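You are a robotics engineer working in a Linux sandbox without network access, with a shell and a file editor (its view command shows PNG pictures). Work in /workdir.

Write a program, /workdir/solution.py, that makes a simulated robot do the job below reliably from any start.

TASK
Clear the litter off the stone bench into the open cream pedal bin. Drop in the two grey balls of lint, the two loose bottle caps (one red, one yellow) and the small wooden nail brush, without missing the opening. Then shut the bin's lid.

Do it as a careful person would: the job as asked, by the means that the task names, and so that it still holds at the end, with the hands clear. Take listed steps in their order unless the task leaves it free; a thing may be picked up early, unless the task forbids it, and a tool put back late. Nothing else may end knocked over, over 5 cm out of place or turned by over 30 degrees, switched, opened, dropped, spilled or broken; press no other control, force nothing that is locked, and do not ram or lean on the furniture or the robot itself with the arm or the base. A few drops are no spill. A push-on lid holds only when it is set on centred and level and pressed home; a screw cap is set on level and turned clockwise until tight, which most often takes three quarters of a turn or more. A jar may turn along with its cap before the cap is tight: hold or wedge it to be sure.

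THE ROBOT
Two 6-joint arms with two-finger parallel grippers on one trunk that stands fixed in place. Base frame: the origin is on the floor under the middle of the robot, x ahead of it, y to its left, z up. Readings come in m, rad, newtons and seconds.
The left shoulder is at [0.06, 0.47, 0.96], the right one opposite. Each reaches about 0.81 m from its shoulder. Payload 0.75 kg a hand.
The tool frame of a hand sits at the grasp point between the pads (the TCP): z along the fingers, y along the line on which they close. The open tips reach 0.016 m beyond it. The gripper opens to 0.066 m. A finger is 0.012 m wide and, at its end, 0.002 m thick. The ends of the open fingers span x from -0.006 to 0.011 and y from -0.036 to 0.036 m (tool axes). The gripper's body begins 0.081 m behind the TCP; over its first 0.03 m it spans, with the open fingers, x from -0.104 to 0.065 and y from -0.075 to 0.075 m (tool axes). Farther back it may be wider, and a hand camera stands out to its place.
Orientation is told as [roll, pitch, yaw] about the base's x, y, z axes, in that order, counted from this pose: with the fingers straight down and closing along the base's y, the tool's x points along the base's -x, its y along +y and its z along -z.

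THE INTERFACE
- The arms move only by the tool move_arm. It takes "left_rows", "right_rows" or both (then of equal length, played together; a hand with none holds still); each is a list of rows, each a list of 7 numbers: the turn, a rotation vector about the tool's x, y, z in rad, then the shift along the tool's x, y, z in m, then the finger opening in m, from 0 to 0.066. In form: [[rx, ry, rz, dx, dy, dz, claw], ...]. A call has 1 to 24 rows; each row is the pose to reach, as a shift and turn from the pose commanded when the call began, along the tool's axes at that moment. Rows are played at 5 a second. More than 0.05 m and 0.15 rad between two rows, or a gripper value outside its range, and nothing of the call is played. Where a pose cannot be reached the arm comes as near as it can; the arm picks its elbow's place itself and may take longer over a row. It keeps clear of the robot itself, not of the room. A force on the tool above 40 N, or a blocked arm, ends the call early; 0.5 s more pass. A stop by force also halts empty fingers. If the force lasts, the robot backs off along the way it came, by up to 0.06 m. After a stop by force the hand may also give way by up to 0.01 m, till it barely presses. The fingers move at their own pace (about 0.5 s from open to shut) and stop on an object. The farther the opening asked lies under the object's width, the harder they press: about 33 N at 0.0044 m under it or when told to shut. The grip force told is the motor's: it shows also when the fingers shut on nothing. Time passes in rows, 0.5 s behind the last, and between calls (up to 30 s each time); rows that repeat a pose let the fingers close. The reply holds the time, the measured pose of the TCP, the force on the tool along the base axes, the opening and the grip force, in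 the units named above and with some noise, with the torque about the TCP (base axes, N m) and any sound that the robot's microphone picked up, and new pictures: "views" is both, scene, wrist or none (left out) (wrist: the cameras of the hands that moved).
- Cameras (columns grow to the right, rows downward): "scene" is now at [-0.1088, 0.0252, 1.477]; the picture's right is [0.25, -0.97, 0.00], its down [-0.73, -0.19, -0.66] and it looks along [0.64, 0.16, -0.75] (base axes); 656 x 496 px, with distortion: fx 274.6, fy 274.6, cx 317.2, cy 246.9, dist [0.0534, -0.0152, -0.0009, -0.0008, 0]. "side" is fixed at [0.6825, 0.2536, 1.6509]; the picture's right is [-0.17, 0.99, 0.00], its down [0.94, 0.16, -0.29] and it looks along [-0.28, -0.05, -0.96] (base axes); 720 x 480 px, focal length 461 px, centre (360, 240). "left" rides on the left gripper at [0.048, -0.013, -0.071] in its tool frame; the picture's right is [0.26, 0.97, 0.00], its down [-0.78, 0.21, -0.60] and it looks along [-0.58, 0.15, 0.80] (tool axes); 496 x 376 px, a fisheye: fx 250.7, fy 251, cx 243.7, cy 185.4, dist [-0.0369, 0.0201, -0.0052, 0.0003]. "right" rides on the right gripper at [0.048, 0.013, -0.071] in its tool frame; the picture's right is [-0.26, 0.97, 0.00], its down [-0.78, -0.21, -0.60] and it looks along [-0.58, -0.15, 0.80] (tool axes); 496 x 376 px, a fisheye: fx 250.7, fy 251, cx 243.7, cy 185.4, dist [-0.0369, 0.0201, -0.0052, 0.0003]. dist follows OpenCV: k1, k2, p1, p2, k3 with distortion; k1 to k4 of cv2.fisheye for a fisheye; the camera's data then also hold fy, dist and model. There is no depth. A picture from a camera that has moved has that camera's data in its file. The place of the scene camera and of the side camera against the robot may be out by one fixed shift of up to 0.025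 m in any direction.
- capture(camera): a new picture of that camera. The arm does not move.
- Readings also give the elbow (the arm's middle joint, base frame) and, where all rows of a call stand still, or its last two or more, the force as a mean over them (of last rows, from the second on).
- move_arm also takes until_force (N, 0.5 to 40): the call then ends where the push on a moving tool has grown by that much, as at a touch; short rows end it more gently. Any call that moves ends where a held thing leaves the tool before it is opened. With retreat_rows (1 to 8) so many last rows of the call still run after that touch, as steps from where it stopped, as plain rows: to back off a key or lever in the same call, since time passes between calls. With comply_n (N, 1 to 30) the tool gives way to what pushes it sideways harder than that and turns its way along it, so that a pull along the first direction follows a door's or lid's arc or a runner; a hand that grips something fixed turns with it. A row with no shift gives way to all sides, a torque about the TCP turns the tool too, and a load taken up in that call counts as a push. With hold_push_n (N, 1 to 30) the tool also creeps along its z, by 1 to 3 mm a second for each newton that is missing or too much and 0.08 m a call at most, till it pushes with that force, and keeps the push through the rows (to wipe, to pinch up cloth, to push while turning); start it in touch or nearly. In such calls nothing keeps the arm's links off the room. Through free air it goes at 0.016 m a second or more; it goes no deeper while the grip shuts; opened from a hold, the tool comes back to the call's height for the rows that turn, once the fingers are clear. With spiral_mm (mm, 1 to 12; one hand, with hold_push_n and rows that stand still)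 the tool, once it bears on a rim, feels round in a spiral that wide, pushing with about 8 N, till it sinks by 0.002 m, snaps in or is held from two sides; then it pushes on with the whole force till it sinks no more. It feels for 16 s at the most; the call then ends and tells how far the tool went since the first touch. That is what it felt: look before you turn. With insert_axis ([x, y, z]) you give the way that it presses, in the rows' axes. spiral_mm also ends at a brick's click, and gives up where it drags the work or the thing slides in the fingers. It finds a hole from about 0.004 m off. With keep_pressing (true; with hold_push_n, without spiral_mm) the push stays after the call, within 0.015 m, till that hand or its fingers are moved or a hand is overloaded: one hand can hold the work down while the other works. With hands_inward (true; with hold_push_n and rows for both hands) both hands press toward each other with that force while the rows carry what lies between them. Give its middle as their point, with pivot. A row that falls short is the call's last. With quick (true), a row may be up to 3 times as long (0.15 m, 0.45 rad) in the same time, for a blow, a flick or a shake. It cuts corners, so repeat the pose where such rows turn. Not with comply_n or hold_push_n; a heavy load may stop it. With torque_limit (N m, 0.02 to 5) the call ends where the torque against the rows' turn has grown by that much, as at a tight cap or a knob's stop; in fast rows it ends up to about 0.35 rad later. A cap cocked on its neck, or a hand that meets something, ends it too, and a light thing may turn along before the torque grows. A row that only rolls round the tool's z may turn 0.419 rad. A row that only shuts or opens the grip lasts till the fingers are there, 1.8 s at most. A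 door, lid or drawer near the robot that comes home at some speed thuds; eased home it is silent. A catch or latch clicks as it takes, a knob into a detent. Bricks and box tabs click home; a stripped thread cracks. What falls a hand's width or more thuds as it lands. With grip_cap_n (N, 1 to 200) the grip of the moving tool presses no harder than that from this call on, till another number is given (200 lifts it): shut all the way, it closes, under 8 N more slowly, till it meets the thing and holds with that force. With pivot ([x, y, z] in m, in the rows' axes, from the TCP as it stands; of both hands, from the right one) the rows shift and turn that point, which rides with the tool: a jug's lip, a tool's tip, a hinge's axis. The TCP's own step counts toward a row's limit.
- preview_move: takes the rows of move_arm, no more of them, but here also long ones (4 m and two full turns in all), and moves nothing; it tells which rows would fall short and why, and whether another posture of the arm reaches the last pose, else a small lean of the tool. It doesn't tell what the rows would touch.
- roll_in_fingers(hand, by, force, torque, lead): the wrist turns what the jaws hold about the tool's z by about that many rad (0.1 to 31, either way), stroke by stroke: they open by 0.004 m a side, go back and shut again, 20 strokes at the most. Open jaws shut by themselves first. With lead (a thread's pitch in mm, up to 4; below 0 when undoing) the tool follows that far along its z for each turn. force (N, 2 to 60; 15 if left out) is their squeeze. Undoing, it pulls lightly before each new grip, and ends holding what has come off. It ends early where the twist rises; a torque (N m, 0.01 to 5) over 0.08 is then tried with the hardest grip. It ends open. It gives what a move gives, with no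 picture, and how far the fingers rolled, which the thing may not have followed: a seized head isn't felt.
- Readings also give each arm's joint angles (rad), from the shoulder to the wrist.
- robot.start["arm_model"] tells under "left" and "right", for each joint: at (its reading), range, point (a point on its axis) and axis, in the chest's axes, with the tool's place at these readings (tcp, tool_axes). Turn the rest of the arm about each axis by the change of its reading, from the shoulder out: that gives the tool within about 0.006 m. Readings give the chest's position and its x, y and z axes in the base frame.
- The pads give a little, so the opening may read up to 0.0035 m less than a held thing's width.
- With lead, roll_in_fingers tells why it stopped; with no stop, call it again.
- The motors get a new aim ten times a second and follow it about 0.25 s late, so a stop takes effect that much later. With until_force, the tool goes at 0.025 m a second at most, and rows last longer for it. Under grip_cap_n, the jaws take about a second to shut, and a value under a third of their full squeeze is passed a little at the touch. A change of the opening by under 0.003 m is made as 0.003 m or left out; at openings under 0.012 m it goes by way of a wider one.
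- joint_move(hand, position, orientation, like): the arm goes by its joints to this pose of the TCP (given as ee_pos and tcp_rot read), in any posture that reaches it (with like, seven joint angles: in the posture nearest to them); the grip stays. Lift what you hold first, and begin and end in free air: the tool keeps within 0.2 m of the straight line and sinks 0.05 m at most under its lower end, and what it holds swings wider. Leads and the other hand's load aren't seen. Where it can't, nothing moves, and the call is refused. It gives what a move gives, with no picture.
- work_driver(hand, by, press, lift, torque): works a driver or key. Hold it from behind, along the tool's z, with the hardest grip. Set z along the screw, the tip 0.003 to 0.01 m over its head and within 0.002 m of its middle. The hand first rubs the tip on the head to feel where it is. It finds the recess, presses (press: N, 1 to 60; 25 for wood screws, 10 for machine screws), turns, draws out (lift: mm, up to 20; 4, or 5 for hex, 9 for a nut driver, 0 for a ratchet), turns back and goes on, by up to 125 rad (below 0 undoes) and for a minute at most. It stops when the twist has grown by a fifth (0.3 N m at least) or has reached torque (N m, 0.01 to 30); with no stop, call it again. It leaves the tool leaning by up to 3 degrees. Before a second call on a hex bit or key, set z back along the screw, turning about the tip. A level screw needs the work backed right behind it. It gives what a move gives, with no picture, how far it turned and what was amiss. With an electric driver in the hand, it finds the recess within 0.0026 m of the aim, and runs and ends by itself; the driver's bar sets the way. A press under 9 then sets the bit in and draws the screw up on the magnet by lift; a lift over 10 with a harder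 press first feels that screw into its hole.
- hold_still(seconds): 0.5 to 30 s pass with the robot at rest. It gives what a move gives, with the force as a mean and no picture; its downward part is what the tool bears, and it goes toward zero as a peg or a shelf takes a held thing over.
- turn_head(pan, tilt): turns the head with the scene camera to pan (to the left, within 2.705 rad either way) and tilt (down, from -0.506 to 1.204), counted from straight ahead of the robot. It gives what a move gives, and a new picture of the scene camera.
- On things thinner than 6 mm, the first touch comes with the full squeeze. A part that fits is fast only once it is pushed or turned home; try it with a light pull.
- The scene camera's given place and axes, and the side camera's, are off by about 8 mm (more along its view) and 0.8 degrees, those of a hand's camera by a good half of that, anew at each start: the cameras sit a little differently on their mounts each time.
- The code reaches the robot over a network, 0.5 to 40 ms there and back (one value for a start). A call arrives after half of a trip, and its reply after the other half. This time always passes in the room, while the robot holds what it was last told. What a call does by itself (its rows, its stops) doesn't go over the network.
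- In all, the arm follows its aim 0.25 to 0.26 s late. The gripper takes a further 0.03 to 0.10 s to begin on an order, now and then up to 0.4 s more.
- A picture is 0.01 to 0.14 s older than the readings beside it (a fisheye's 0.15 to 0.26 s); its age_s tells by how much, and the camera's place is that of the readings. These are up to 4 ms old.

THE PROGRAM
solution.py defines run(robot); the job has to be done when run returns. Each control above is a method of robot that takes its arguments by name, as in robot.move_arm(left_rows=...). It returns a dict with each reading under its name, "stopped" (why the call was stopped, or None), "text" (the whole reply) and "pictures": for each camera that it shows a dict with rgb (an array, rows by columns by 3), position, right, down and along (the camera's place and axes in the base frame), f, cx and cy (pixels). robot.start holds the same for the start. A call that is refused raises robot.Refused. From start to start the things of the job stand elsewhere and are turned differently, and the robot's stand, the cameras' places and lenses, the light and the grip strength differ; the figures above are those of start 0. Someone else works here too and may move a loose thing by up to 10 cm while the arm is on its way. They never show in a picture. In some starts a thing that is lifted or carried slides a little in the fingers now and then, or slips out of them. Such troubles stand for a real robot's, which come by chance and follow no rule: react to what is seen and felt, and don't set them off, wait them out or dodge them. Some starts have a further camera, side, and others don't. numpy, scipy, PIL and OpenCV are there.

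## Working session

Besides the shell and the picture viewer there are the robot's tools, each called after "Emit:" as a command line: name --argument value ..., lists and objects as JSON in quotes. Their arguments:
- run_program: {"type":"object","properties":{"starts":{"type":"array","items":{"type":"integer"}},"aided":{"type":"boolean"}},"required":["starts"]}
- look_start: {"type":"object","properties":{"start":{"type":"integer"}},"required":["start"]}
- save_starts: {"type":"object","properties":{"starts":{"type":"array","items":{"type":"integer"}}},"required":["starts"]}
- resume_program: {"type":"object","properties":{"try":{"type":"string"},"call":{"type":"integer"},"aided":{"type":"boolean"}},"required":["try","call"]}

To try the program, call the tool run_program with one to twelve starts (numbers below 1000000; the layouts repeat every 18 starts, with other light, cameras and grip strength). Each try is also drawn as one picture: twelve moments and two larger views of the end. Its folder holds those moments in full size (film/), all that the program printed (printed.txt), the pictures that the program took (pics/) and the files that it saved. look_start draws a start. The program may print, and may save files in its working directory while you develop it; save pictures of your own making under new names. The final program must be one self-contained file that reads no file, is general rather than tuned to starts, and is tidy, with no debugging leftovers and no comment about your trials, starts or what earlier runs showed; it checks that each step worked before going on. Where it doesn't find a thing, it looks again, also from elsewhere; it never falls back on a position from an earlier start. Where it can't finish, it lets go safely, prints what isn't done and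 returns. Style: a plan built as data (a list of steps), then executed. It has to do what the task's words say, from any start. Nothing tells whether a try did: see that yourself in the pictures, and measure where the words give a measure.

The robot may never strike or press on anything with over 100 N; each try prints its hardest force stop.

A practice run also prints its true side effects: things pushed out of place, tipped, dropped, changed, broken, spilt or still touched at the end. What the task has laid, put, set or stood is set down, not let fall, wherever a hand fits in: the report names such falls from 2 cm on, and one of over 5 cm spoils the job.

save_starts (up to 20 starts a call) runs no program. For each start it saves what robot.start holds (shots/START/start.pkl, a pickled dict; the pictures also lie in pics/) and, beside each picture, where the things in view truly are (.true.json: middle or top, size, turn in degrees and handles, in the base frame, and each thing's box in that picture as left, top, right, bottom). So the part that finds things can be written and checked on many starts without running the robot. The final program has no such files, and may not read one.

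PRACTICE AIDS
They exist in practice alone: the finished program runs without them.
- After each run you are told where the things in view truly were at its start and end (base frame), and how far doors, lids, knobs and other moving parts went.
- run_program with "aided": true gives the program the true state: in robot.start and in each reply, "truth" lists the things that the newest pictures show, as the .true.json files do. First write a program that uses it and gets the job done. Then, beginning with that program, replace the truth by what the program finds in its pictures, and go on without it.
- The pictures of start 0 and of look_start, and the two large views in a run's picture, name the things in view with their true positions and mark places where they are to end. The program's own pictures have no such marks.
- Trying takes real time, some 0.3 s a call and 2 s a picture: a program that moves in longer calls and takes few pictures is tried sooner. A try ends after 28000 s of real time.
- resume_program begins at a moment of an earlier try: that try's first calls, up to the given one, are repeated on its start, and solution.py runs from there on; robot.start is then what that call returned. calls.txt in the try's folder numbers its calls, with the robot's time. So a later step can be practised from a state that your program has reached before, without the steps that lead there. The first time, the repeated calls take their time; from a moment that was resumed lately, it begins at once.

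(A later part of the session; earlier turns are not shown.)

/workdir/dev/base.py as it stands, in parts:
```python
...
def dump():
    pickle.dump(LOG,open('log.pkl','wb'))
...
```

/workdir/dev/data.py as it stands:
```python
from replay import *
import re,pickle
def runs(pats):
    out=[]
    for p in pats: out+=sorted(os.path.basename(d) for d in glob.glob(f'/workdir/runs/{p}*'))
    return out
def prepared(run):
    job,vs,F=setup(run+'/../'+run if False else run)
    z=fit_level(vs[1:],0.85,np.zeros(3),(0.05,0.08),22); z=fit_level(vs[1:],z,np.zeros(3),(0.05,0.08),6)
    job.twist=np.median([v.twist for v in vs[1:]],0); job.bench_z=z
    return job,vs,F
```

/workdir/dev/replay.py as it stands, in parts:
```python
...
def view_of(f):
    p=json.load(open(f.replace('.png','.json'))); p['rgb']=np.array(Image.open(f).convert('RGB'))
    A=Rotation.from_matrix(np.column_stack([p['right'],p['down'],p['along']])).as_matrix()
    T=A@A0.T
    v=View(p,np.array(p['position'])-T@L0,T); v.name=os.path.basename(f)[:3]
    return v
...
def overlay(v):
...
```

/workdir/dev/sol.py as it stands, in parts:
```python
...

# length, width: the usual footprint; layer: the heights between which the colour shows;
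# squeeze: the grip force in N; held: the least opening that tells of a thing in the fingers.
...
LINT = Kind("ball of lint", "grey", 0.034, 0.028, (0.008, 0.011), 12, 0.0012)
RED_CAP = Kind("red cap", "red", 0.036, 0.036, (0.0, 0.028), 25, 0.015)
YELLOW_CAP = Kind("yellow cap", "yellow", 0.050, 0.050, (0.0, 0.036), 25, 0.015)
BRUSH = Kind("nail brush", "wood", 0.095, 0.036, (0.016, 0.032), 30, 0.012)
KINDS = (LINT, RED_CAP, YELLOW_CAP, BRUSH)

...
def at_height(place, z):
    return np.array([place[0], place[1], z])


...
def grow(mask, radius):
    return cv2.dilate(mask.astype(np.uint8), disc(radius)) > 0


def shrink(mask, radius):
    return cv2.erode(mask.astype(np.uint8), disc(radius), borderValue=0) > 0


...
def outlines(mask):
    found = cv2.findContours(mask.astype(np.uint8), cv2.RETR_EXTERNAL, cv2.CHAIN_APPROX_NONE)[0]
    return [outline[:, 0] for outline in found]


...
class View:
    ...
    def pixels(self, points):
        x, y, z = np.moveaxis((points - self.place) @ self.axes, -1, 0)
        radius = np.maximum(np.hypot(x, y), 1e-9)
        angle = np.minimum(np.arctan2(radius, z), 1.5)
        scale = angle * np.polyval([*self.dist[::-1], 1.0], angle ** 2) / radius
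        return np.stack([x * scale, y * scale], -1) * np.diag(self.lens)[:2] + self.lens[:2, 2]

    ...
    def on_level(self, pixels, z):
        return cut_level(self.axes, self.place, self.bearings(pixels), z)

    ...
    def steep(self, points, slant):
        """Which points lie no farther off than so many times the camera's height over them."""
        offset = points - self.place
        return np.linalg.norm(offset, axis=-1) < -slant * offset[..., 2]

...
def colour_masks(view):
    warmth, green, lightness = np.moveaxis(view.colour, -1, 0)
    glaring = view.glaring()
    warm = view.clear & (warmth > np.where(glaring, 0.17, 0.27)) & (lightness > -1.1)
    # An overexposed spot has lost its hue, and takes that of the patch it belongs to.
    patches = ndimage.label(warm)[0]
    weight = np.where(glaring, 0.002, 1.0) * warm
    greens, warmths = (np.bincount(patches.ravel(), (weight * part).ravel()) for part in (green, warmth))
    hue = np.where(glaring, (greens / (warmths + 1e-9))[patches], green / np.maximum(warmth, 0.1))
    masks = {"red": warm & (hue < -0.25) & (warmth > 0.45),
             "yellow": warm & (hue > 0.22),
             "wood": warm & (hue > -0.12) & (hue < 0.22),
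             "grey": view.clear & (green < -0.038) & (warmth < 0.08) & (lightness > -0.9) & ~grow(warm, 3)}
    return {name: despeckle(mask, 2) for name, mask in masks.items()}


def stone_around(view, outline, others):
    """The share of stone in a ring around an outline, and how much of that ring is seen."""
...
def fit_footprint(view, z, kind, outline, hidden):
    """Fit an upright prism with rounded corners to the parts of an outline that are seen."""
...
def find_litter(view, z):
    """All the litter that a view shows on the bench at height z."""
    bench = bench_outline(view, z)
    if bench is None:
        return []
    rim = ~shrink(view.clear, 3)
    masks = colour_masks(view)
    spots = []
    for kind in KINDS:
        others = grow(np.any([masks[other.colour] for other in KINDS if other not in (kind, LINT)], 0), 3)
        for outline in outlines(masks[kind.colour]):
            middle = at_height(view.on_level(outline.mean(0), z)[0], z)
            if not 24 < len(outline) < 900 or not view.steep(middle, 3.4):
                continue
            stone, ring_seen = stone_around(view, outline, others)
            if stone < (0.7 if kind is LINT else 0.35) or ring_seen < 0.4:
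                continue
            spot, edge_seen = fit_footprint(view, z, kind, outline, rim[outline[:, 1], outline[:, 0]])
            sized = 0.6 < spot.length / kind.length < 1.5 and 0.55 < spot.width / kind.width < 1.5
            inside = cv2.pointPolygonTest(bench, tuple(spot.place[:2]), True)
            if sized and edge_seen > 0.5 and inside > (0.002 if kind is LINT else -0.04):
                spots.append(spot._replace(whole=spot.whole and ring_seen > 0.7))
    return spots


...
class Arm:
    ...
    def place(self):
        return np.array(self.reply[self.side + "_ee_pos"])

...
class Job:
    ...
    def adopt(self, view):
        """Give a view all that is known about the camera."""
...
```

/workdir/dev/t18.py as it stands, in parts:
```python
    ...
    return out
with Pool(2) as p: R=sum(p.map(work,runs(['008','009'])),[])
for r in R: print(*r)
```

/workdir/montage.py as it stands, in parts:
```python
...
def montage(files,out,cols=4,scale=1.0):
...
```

View /workdir/o.png

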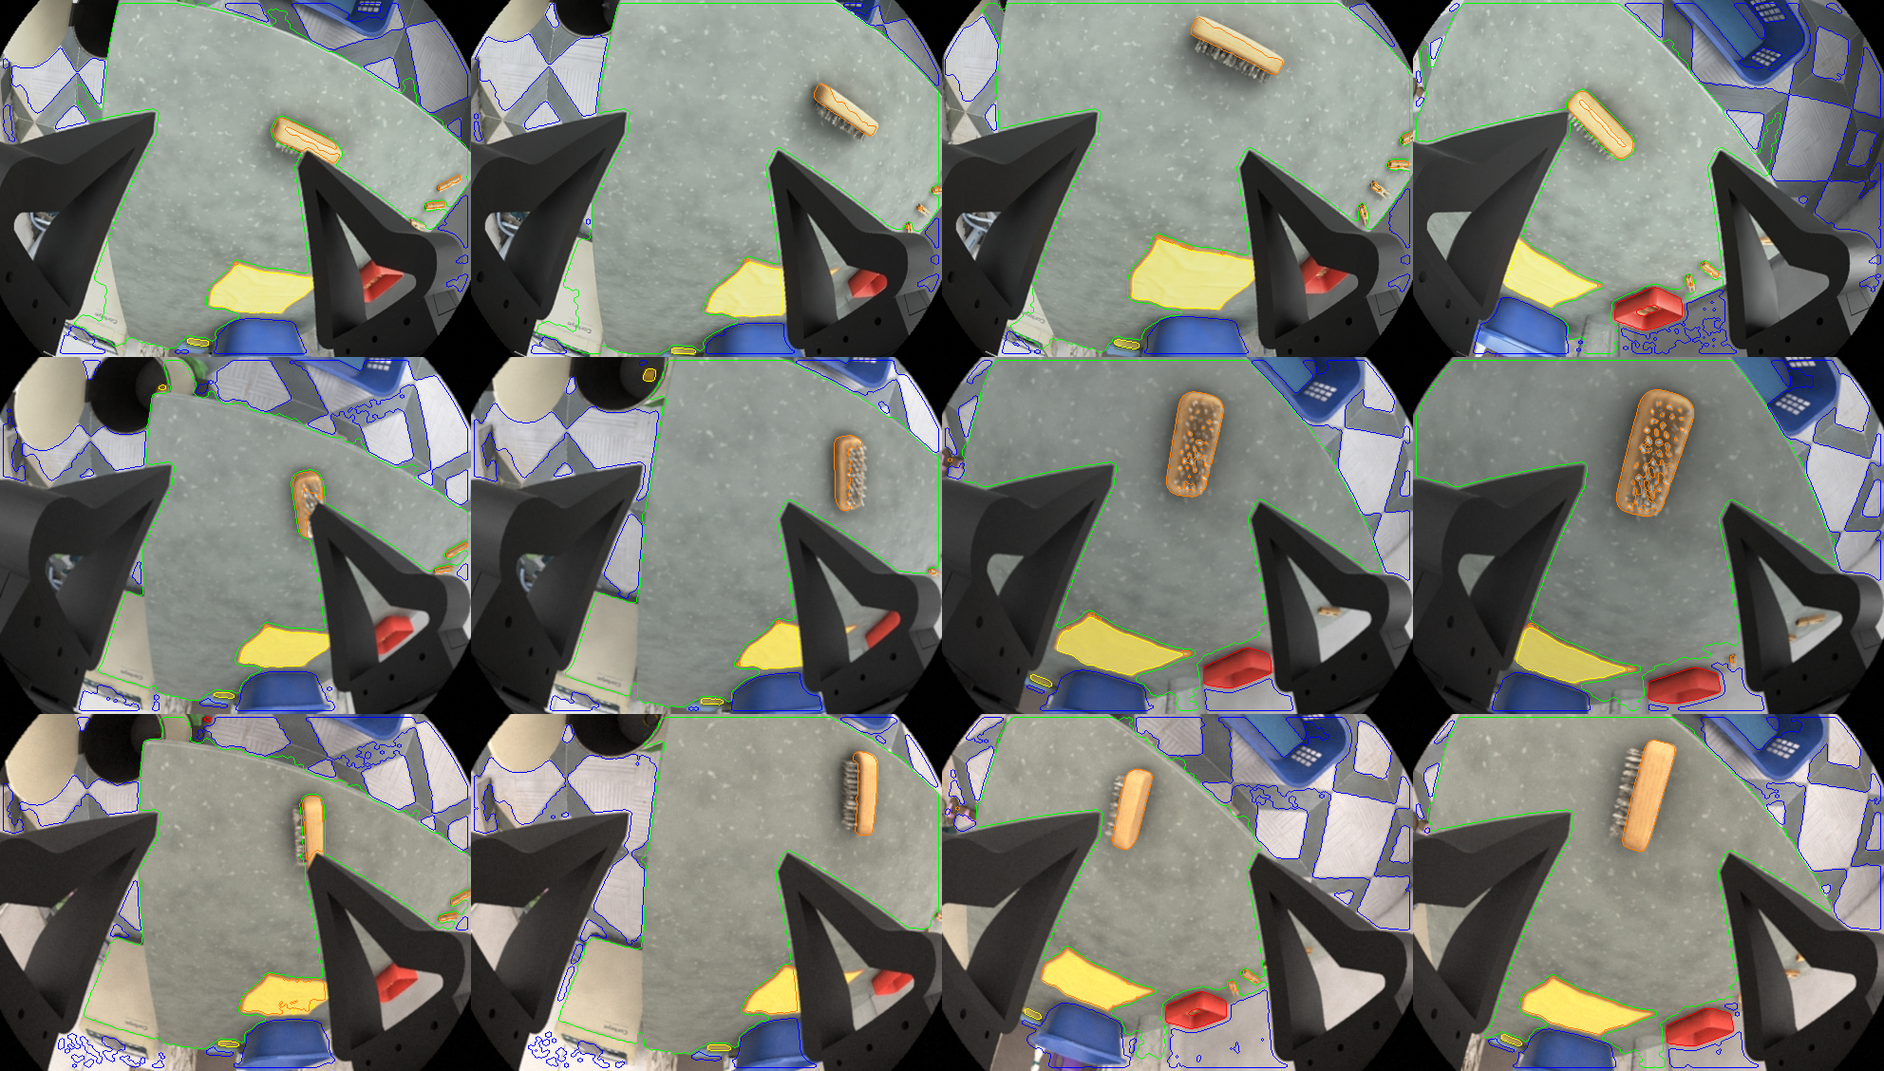

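```bash
cd /workdir/dev && cat > t23.py <<'EOF'
from data import *
from multiprocessing import Pool
def work(run):
    job,vs,F=prepared(run); z=job.bench_z; out=[]
    for f in F[1:]:
        v=job.adopt(view_of(f))
        if v.tcp[1]<0.3 or v.tcp[2]<0.89: continue
        masks=colour_masks(v); rim=~shrink(v.clear,3)
        for kind in (BRUSH,RED_CAP,YELLOW_CAP):
            others = grow(np.any([masks[o.colour] for o in KINDS if o not in (kind, LINT)], 0), 3)
            for o in outlines(masks[kind.colour]):
                mid=at_height(v.on_level(o.mean(0),z)[0],z)
                if not 24<len(o)<900 or not v.steep(mid,3.4): continue
                st,rs=stone_around(v,o,others)
                if st<0.35 or rs<0.4: continue
                sp,seen=fit_footprint(v,z,kind,o,rim[o[:,1],o[:,0]])
                if np.linalg.norm(sp.place-job.arm.shoulder)>0.805: continue
                out.append((run,v.name,kind.colour,sp.place[:2].round(3).tolist(),round(sp.length*1000),round(sp.width*1000),bool(sp.whole and rs>0.7),round(seen,2)))
    return out
with Pool(2) as p: R=sum(p.map(work,runs(['009','010','015'])),[])
pickle.dump(R,open('R23.pkl','wb'))
W=[r for r in R if r[2]=='wood']
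peg=[r for r in W if r[3][1]>0.8]
print('pegs',len(peg),'whole',sum(r[6] for r in peg))
for r in sorted([r for r in peg if r[6]],key=lambda r:-r[4])[:8]: print('  long',r)
for r in sorted([r for r in peg if r[6]],key=lambda r:-r[5])[:8]: print('  wide',r)
B=[r for r in W if r[3][1]<=0.8 and r[6]]
print('others whole',len(B))
for r in sorted(B,key=lambda r:r[4]): 
    if not (84<r[4]<108 and r[5]>28): print('  ',r)
for k,(lo,hi) in (('red',(30,42)),('yellow',(42,57))):
    print(k); [print('  ',r) for r in R if r[2]==k and r[6] and not (lo<r[5]<=r[4]<hi) and r[4]>20]
EOF
python t23.py | cut -c1-150 | head -120
```

```text
pegs 649 whole 420
  long ('009_start105', '225', 'wood', [0.517, 0.974], 68, 4, True, np.float64(1.0))
  long ('009_start105', '231', 'wood', [0.653, 0.988], 68, 11, True, np.float64(1.0))
  long ('009_start105', '231', 'wood', [0.578, 0.969], 68, 4, True, np.float64(1.0))
  long ('009_start105', '225', 'wood', [0.452, 0.958], 67, 2, True, np.float64(1.0))
  long ('009_start105', '237', 'wood', [0.653, 0.983], 67, 11, True, np.float64(1.0))
  long ('009_start105', '237', 'wood', [0.582, 0.967], 67, 6, True, np.float64(1.0))
  long ('009_start105', '237', 'wood', [0.516, 0.972], 67, 4, True, np.float64(1.0))
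  long ('009_start105', '298', 'wood', [0.515, 0.973], 67, 4, True, np.float64(1.0))
  wide ('009_start105', '268', 'wood', [0.642, 0.987], 48, 12, True, np.float64(1.0))
  wide ('010_start118', '205', 'wood', [0.654, 0.976], 19, 12, True, np.float64(1.0))
  wide ('009_start105', '231', 'wood', [0.653, 0.988], 68, 11, True, np.float64(1.0))
  wide ('009_start105', '237', 'wood', [0.653, 0.983], 67, 11, True, np.float64(1.0))
  wide ('009_start105', '258', 'wood', [0.645, 0.995], 57, 11, True, np.float64(1.0))
  wide ('009_start105', '271', 'wood', [0.636, 0.991], 41, 11, True, np.float64(1.0))
  wide ('009_start105', '314', 'wood', [0.645, 0.996], 52, 11, True, np.float64(1.0))
  wide ('009_start105', '319', 'wood', [0.646, 0.989], 55, 11, True, np.float64(1.0))
others whole 355
   ('015_start2', '294', 'wood', [0.526, 0.626], 3, -3, True, np.float64(1.0))
   ('015_start2', '294', 'wood', [0.504, 0.615], 5, -1, True, np.float64(1.0))
   ('010_start116', '170', 'wood', [0.764, 0.797], 9, -3, True, np.float64(1.0))
   ('010_start116', '173', 'wood', [0.76, 0.791], 10, -9, True, np.float64(1.0))
   ('015_start9', '337', 'wood', [0.396, 0.396], 14, 4, True, np.float64(1.0))
   ('009_start102', '161', 'wood', [0.338, 0.331], 18, 7, True, np.float64(1.0))
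   ('009_start102', '200', 'wood', [0.337, 0.33], 18, 9, True, np.float64(1.0))
   ('009_start106', '197', 'wood', [0.401, 0.391], 20, 11, True, np.float64(1.0))
   ('010_start110', '197', 'wood', [0.39, 0.393], 21, 3, True, np.float64(1.0))
   ('010_start112', '200', 'wood', [0.402, 0.385], 22, 13, True, np.float64(1.0))
   ('010_start118', '199', 'wood', [0.396, 0.382], 27, 13, True, np.float64(1.0))
   ('009_start107', '207', 'wood', [0.342, 0.322], 30, 8, True, np.float64(1.0))
   ('015_start2', '294', 'wood', [0.502, 0.594], 83, 30, True, np.float64(1.0))
   ('015_start9', '258', 'wood', [0.717, 0.492], 83, 31, True, np.float64(1.0))
   ('015_start2', '281', 'wood', [0.507, 0.586], 88, 23, True, np.float64(1.0))
   ('015_start9', '300', 'wood', [0.477, 0.585], 88, 19, True, np.float64(1.0))
   ('015_start9', '313', 'wood', [0.477, 0.585], 88, 20, True, np.float64(1.0))
   ('015_start9', '297', 'wood', [0.478, 0.585], 90, 20, True, np.float64(1.0))
   ('015_start9', '306', 'wood', [0.477, 0.584], 90, 22, True, np.float64(1.0))
   ('015_start9', '310', 'wood', [0.477, 0.585], 90, 20, True, np.float64(1.0))
   ('015_start9', '282', 'wood', [0.481, 0.586], 91, 19, True, np.float64(1.0))
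   ('015_start9', '293', 'wood', [0.477, 0.584], 91, 21, True, np.float64(1.0))
   ('015_start9', '288', 'wood', [0.473, 0.582], 92, 27, True, np.float64(1.0))
   ('015_start7', '371', 'wood', [0.477, 0.6], 93, 19, True, np.float64(1.0))
   ('015_start7', '396', 'wood', [0.477, 0.599], 93, 19, True, np.float64(1.0))
   ('010_start118', '015', 'wood', [0.662, 0.495], 94, 24, True, np.float64(1.0))
   ('015_start7', '368', 'wood', [0.479, 0.592], 94, 19, True, np.float64(1.0))
   ('015_start7', '393', 'wood', [0.478, 0.592], 94, 19, True, np.float64(1.0))
   ('009_start105', '108', 'wood', [0.677, 0.352], 108, 35, True, np.float64(1.0))
   ('009_start106', '168', 'wood', [0.707, 0.582], 108, 39, True, np.float64(1.0))
   ('010_start108', '112', 'wood', [0.719, 0.453], 108, 37, True, np.float64(1.0))
   ('010_start109', '186', 'wood', [0.792, 0.533], 108, 37, True, np.float64(1.0))
   ('010_start109', '204', 'wood', [0.791, 0.533], 108, 38, True, np.float64(1.0))
   ('010_start109', '238', 'wood', [0.792, 0.533], 109, 38, True, np.float64(1.0))
   ('009_start105', '112', 'wood', [0.679, 0.355], 110, 37, True, np.float64(1.0))
   ('010_start109', '295', 'wood', [0.793, 0.532], 111, 37, True, np.float64(1.0))
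   ('010_start109', '312', 'wood', [0.793, 0.532], 111, 38, True, np.float64(1.0))
   ('010_start109', '221', 'wood', [0.794, 0.531], 113, 39, True, np.float64(1.0))
   ('009_start103', '173', 'wood', [0.754, 0.486], 119, 44, True, np.float64(1.0))
red
   ('010_start117', '065', 'red', [0.454, 0.501], 33, 30, True, np.float64(1.0))
   ('010_start117', '068', 'red', [0.454, 0.501], 32, 28, True, np.float64(1.0))
   ('010_start117', '072', 'red', [0.454, 0.501], 32, 25, True, np.float64(1.0))
   ('015_start2', '161', 'red', [0.442, 0.584], 33, 10, True, np.float64(1.0))
   ('015_start2', '164', 'red', [0.449, 0.583], 30, 4, True, np.float64(1.0))
   ('015_start2', '171', 'red', [0.437, 0.59], 34, 17, True, np.float64(1.0))
   ('015_start2', '186', 'red', [0.451, 0.59], 34, 18, True, np.float64(1.0))
   ('015_start2', '190', 'red', [0.451, 0.591], 33, 21, True, np.float64(1.0))
   ('015_start2', '214', 'red', [0.446, 0.59], 32, 24, True, np.float64(1.0))
   ('015_start2', '218', 'red', [0.446, 0.59], 33, 27, True, np.float64(1.0))
   ('015_start7', '166', 'red', [0.441, 0.586], 34, 19, True, np.float64(1.0))
   ('015_start7', '169', 'red', [0.441, 0.576], 29, 3, True, np.float64(1.0))
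   ('015_start7', '176', 'red', [0.436, 0.593], 34, 30, True, np.float64(1.0))
   ('015_start7', '180', 'red', [0.45, 0.589], 28, 5, True, np.float64(1.0))
   ('015_start7', '180', 'red', [0.429, 0.588], 30, 9, True, np.float64(1.0))
   ('015_start7', '186', 'red', [0.441, 0.588], 33, 24, True, np.float64(1.0))
   ('015_start7', '192', 'red', [0.45, 0.589], 28, 6, True, np.float64(1.0))
   ('015_start7', '192', 'red', [0.429, 0.587], 30, 9, True, np.float64(1.0))
   ('015_start7', '198', 'red', [0.441, 0.585], 34, 18, True, np.float64(1.0))
   ('015_start7', '202', 'red', [0.443, 0.58], 33, 11, True, np.float64(1.0))
   ('015_start7', '208', 'red', [0.431, 0.591], 35, 21, True, np.float64(1.0))
   ('015_start7', '213', 'red', [0.448, 0.581], 28, 1, True, np.float64(1.0))
   ('015_start7', '213', 'red', [0.432, 0.595], 34, 13, True, np.float64(1.0))
   ('015_start7', '219', 'red', [0.44, 0.585], 35, 16, True, np.float64(1.0))
   ('015_start7', '222', 'red', [0.441, 0.576], 28, 3, True, np.float64(1.0))
   ('015_start7', '229', 'red', [0.431, 0.592], 35, 21, True, np.float64(1.0))
   ('015_start9', '063', 'red', [0.456, 0.5], 32, 29, True, np.float64(1.0))
yellow
   ('015_start2', '214', 'yellow', [0.427, 0.531], 48, 38, True, np.float64(1.0))
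   ('015_start2', '218', 'yellow', [0.426, 0.529], 45, 39, True, np.float64(1.0))
   ('015_start2', '222', 'yellow', [0.427, 0.53], 42, 39, True, np.float64(1.0))
   ('015_start2', '225', 'yellow', [0.427, 0.53], 42, 38, True, np.float64(1.0))
   ('015_start7', '297', 'yellow', [0.825, 0.681], 211, 114, True, np.float64(1.0))
```

```bash
cd /workdir/dev && cat > t24.py <<'EOF'
from data import *
ims=[]
for run,names,tgt in (('015_start2',['161','171','186','214'],(0.446,0.588)),('015_start7',['166','176','180','208'],(0.44,0.586)),('010_start117',['065','072'],(0.45,0.5)),('015_start2',['222'],(0.427,0.53)),('015_start9',['063'],(0.45,0.5))):
    job,vs,F=prepared(run); z=job.bench_z
    for f in F:
        if os.path.basename(f)[:3] not in names: continue
        v=job.adopt(view_of(f))
        u,w=v.pixels(np.array([*tgt,z+0.015])).round().astype(int)
        pad=lambda im:np.pad(im,((70,70),(70,70),(0,0)))[w:w+140,u:u+140]
        ims.append(np.hstack([cv2.resize(pad(x),None,fx=1.7,fy=1.7) for x in (v.rgb,overlay(v))]))
        print(run,v.name,v.colour[w,u].round(2),v.rgb[w,u])
montage(ims,'/workdir/o.png',4,1.0)
EOF
python t24.py
```

```text
015_start2 161 [ 0.61 -0.35 -0.98] [66 33 33]
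015_start2 171 [ 0.46 -0.29 -0.88] [64 37 38]
015_start2 186 [ 0.89 -0.49 -1.13] [67 22 22]
015_start2 214 [ 0.6  -0.35 -0.83] [77 38 39]
015_start7 166 [ 0.55 -0.32 -0.8 ] [95 52 51]
015_start7 176 [ 0.51 -0.3  -0.77] [95 55 54]
015_start7 180 [ 0.47 -0.28 -0.93] [78 46 45]
015_start7 208 [ 0.57 -0.33 -0.88] [85 46 45]
010_start117 065 [ 1.1  -0.56 -0.26] [212  70  63]
010_start117 072 [ 1.19 -0.59 -0.39] [197  59  54]
015_start2 222 [0.76 0.28 0.39] [245 229 110]
015_start9 063 [ 1.11 -0.57 -0.23] [240  72  67]
```

View /workdir/o.png

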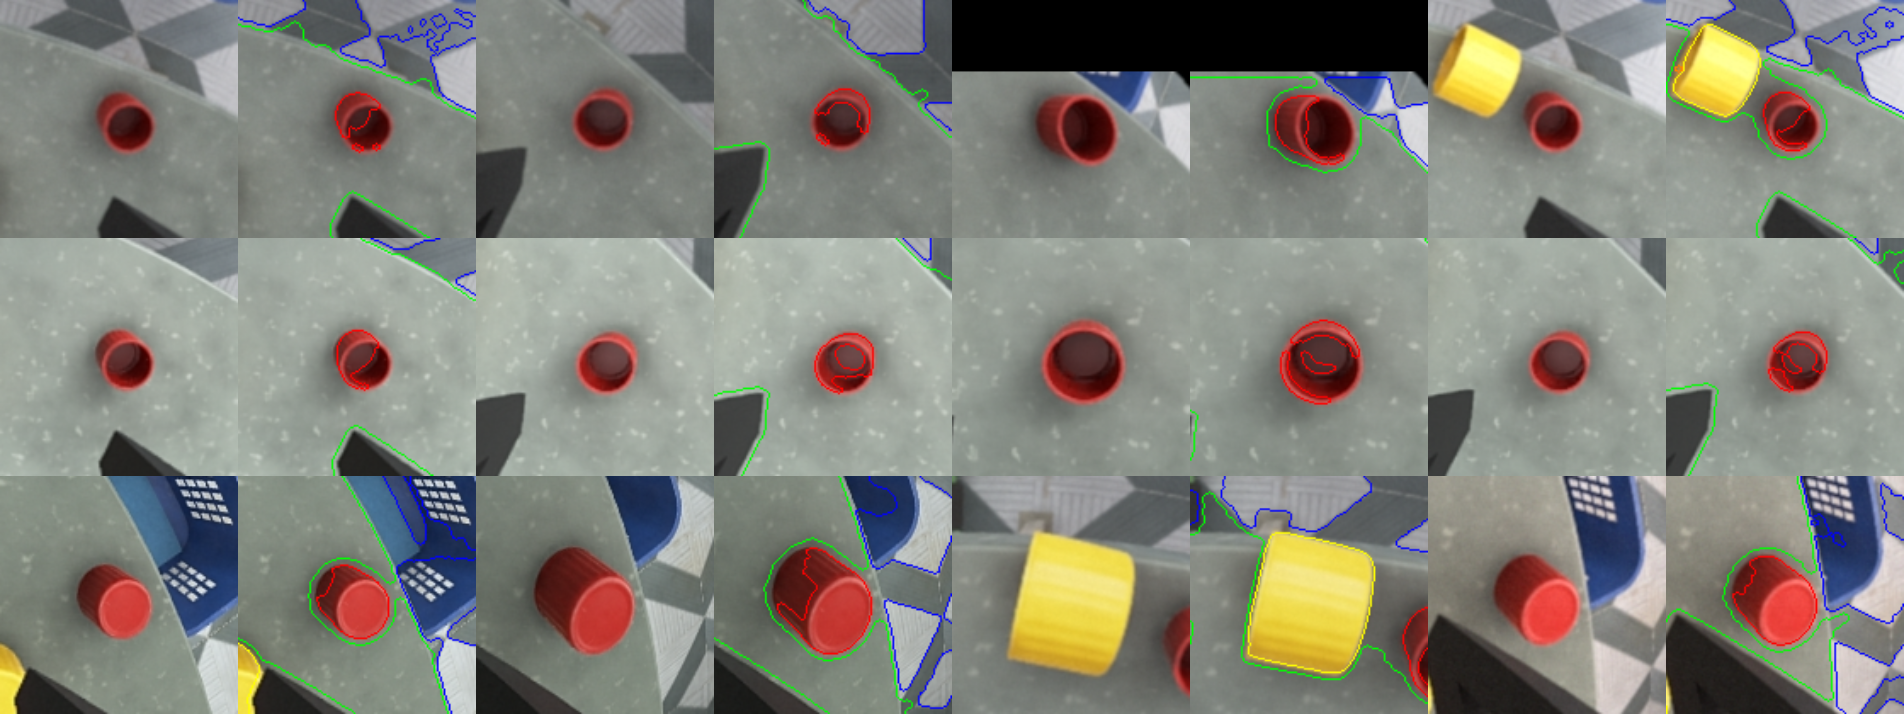

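```bash
cd /workdir/dev && cp sol.py sol_v9.py && python - <<'EOF'
s=open('sol.py').read()
old=s[s.index('# length, width: the usual footprint'):s.index('KINDS = (')]
new='''# length, width: the usual footprint; least: the smallest one that shows, however the thing
# lies; layer: the heights between which the colour shows; squeeze: the grip force in N;
# held: the least opening that tells of a thing in the fingers.
Kind = namedtuple("Kind", "name colour length width least layer squeeze held")
LINT = Kind("ball of lint", "grey", 0.034, 0.028, (0.020, 0.015), (0.008, 0.011), 12, 0.0012)
RED_CAP = Kind("red cap", "red", 0.036, 0.036, (0.022, 0.018), (0.0, 0.028), 25, 0.015)
YELLOW_CAP = Kind("yellow cap", "yellow", 0.050, 0.050, (0.030, 0.027), (0.0, 0.036), 25, 0.015)
BRUSH = Kind("nail brush", "wood", 0.095, 0.036, (0.074, 0.015), (0.016, 0.032), 30, 0.012)
'''
s=s.replace(old,new)
s=s.replace('''            sized = 0.6 < spot.length / kind.length < 1.5 and 0.55 < spot.width / kind.width < 1.5
''','''            sized = kind.least[0] < spot.length < 1.5 * kind.length and kind.least[1] < spot.width < 1.5 * kind.width
''')
s=s.replace('''    masks = {"red": warm & (hue < -0.25) & (warmth > 0.45),
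''','''    masks = {"red": view.clear & (hue < -0.3) & (warmth > 0.36) & (lightness > -2.2),
''')
open('sol.py','w').write(s)
EOF
sed -i "s/runs(\['008','009'\])/runs(sys.argv[1:])/" t18.py && python t18.py 009 010 015 | cut -c1-170 > t18.out; wc -l t18.out; grep -c moved t18.out; grep -v moved t18.out | head -70; grep moved t18.out | head -30
```

```text
41 t18.out
3
009_start102 040 lost ('wood', [0.582, 0.363], 65, 41, False)
010_start110 066 lost ('wood', [0.654, 0.497], 62, 36, False)
010_start111 018 lost ('wood', [0.676, 0.489], 73, 35, False)
010_start112 102 lost ('wood', [0.661, 0.457], 63, 45, False)
010_start118 018 new ('wood', [0.671, 0.51], 96, 17, False)
015_start2 161 new ('red', [0.446, 0.592], 36, 34, True)
015_start2 164 new ('red', [0.449, 0.592], 35, 33, True)
015_start2 171 new ('red', [0.442, 0.592], 36, 34, True)
015_start2 174 new ('red', [0.438, 0.588], 35, 35, False)
015_start2 181 new ('red', [0.454, 0.591], 33, 31, False)
015_start2 186 new ('red', [0.448, 0.593], 36, 33, True)
015_start7 039 FALSE ('grey', [0.458, 0.284], 37, 34, True)
015_start7 067 FALSE ('grey', [0.425, 0.365], 37, 29, False)
015_start7 071 FALSE ('grey', [0.423, 0.366], 35, 25, False)
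015_start7 075 FALSE ('grey', [0.426, 0.364], 33, 27, False)
015_start7 105 FALSE ('grey', [0.422, 0.365], 36, 25, True)
015_start7 109 FALSE ('grey', [0.422, 0.365], 37, 26, True)
015_start7 166 new ('red', [0.44, 0.59], 36, 33, True)
015_start7 169 new ('red', [0.441, 0.586], 35, 33, True)
015_start7 172 new ('red', [0.438, 0.59], 36, 34, False)
015_start7 180 new ('red', [0.439, 0.592], 37, 35, True)
015_start7 192 new ('red', [0.439, 0.592], 37, 34, True)
015_start7 198 new ('red', [0.44, 0.589], 37, 33, True)
015_start7 202 new ('red', [0.44, 0.586], 35, 32, True)
015_start7 205 new ('red', [0.439, 0.59], 35, 33, False)
015_start7 213 new ('red', [0.436, 0.588], 36, 35, True)
015_start7 219 new ('red', [0.44, 0.589], 36, 32, True)
015_start7 222 new ('red', [0.44, 0.586], 35, 33, True)
015_start7 226 new ('red', [0.438, 0.59], 35, 34, False)
015_start7 368 new ('wood', [0.479, 0.592], 94, 19, True)
015_start7 371 new ('wood', [0.477, 0.6], 93, 19, True)
015_start7 381 lost ('wood', [0.477, 0.616], 58, 20, False)
015_start7 393 new ('wood', [0.478, 0.592], 94, 19, True)
015_start7 396 new ('wood', [0.477, 0.599], 93, 19, True)
015_start9 067 new ('red', [0.456, 0.499], 33, 31, False)
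015_start9 279 new ('wood', [0.468, 0.581], 78, 20, False)
015_start9 282 new ('wood', [0.481, 0.586], 91, 19, True)
015_start9 300 new ('wood', [0.477, 0.585], 88, 19, True)
015_start2 190 moved ('red', [0.449, 0.593], 35, 33, True) ('red', [0.451, 0.591], 33, 21, True)
015_start7 208 moved ('red', [0.437, 0.593], 35, 34, True) ('red', [0.431, 0.591], 35, 21, True)
015_start7 229 moved ('red', [0.437, 0.594], 35, 34, True) ('red', [0.431, 0.592], 35, 21, True)
```

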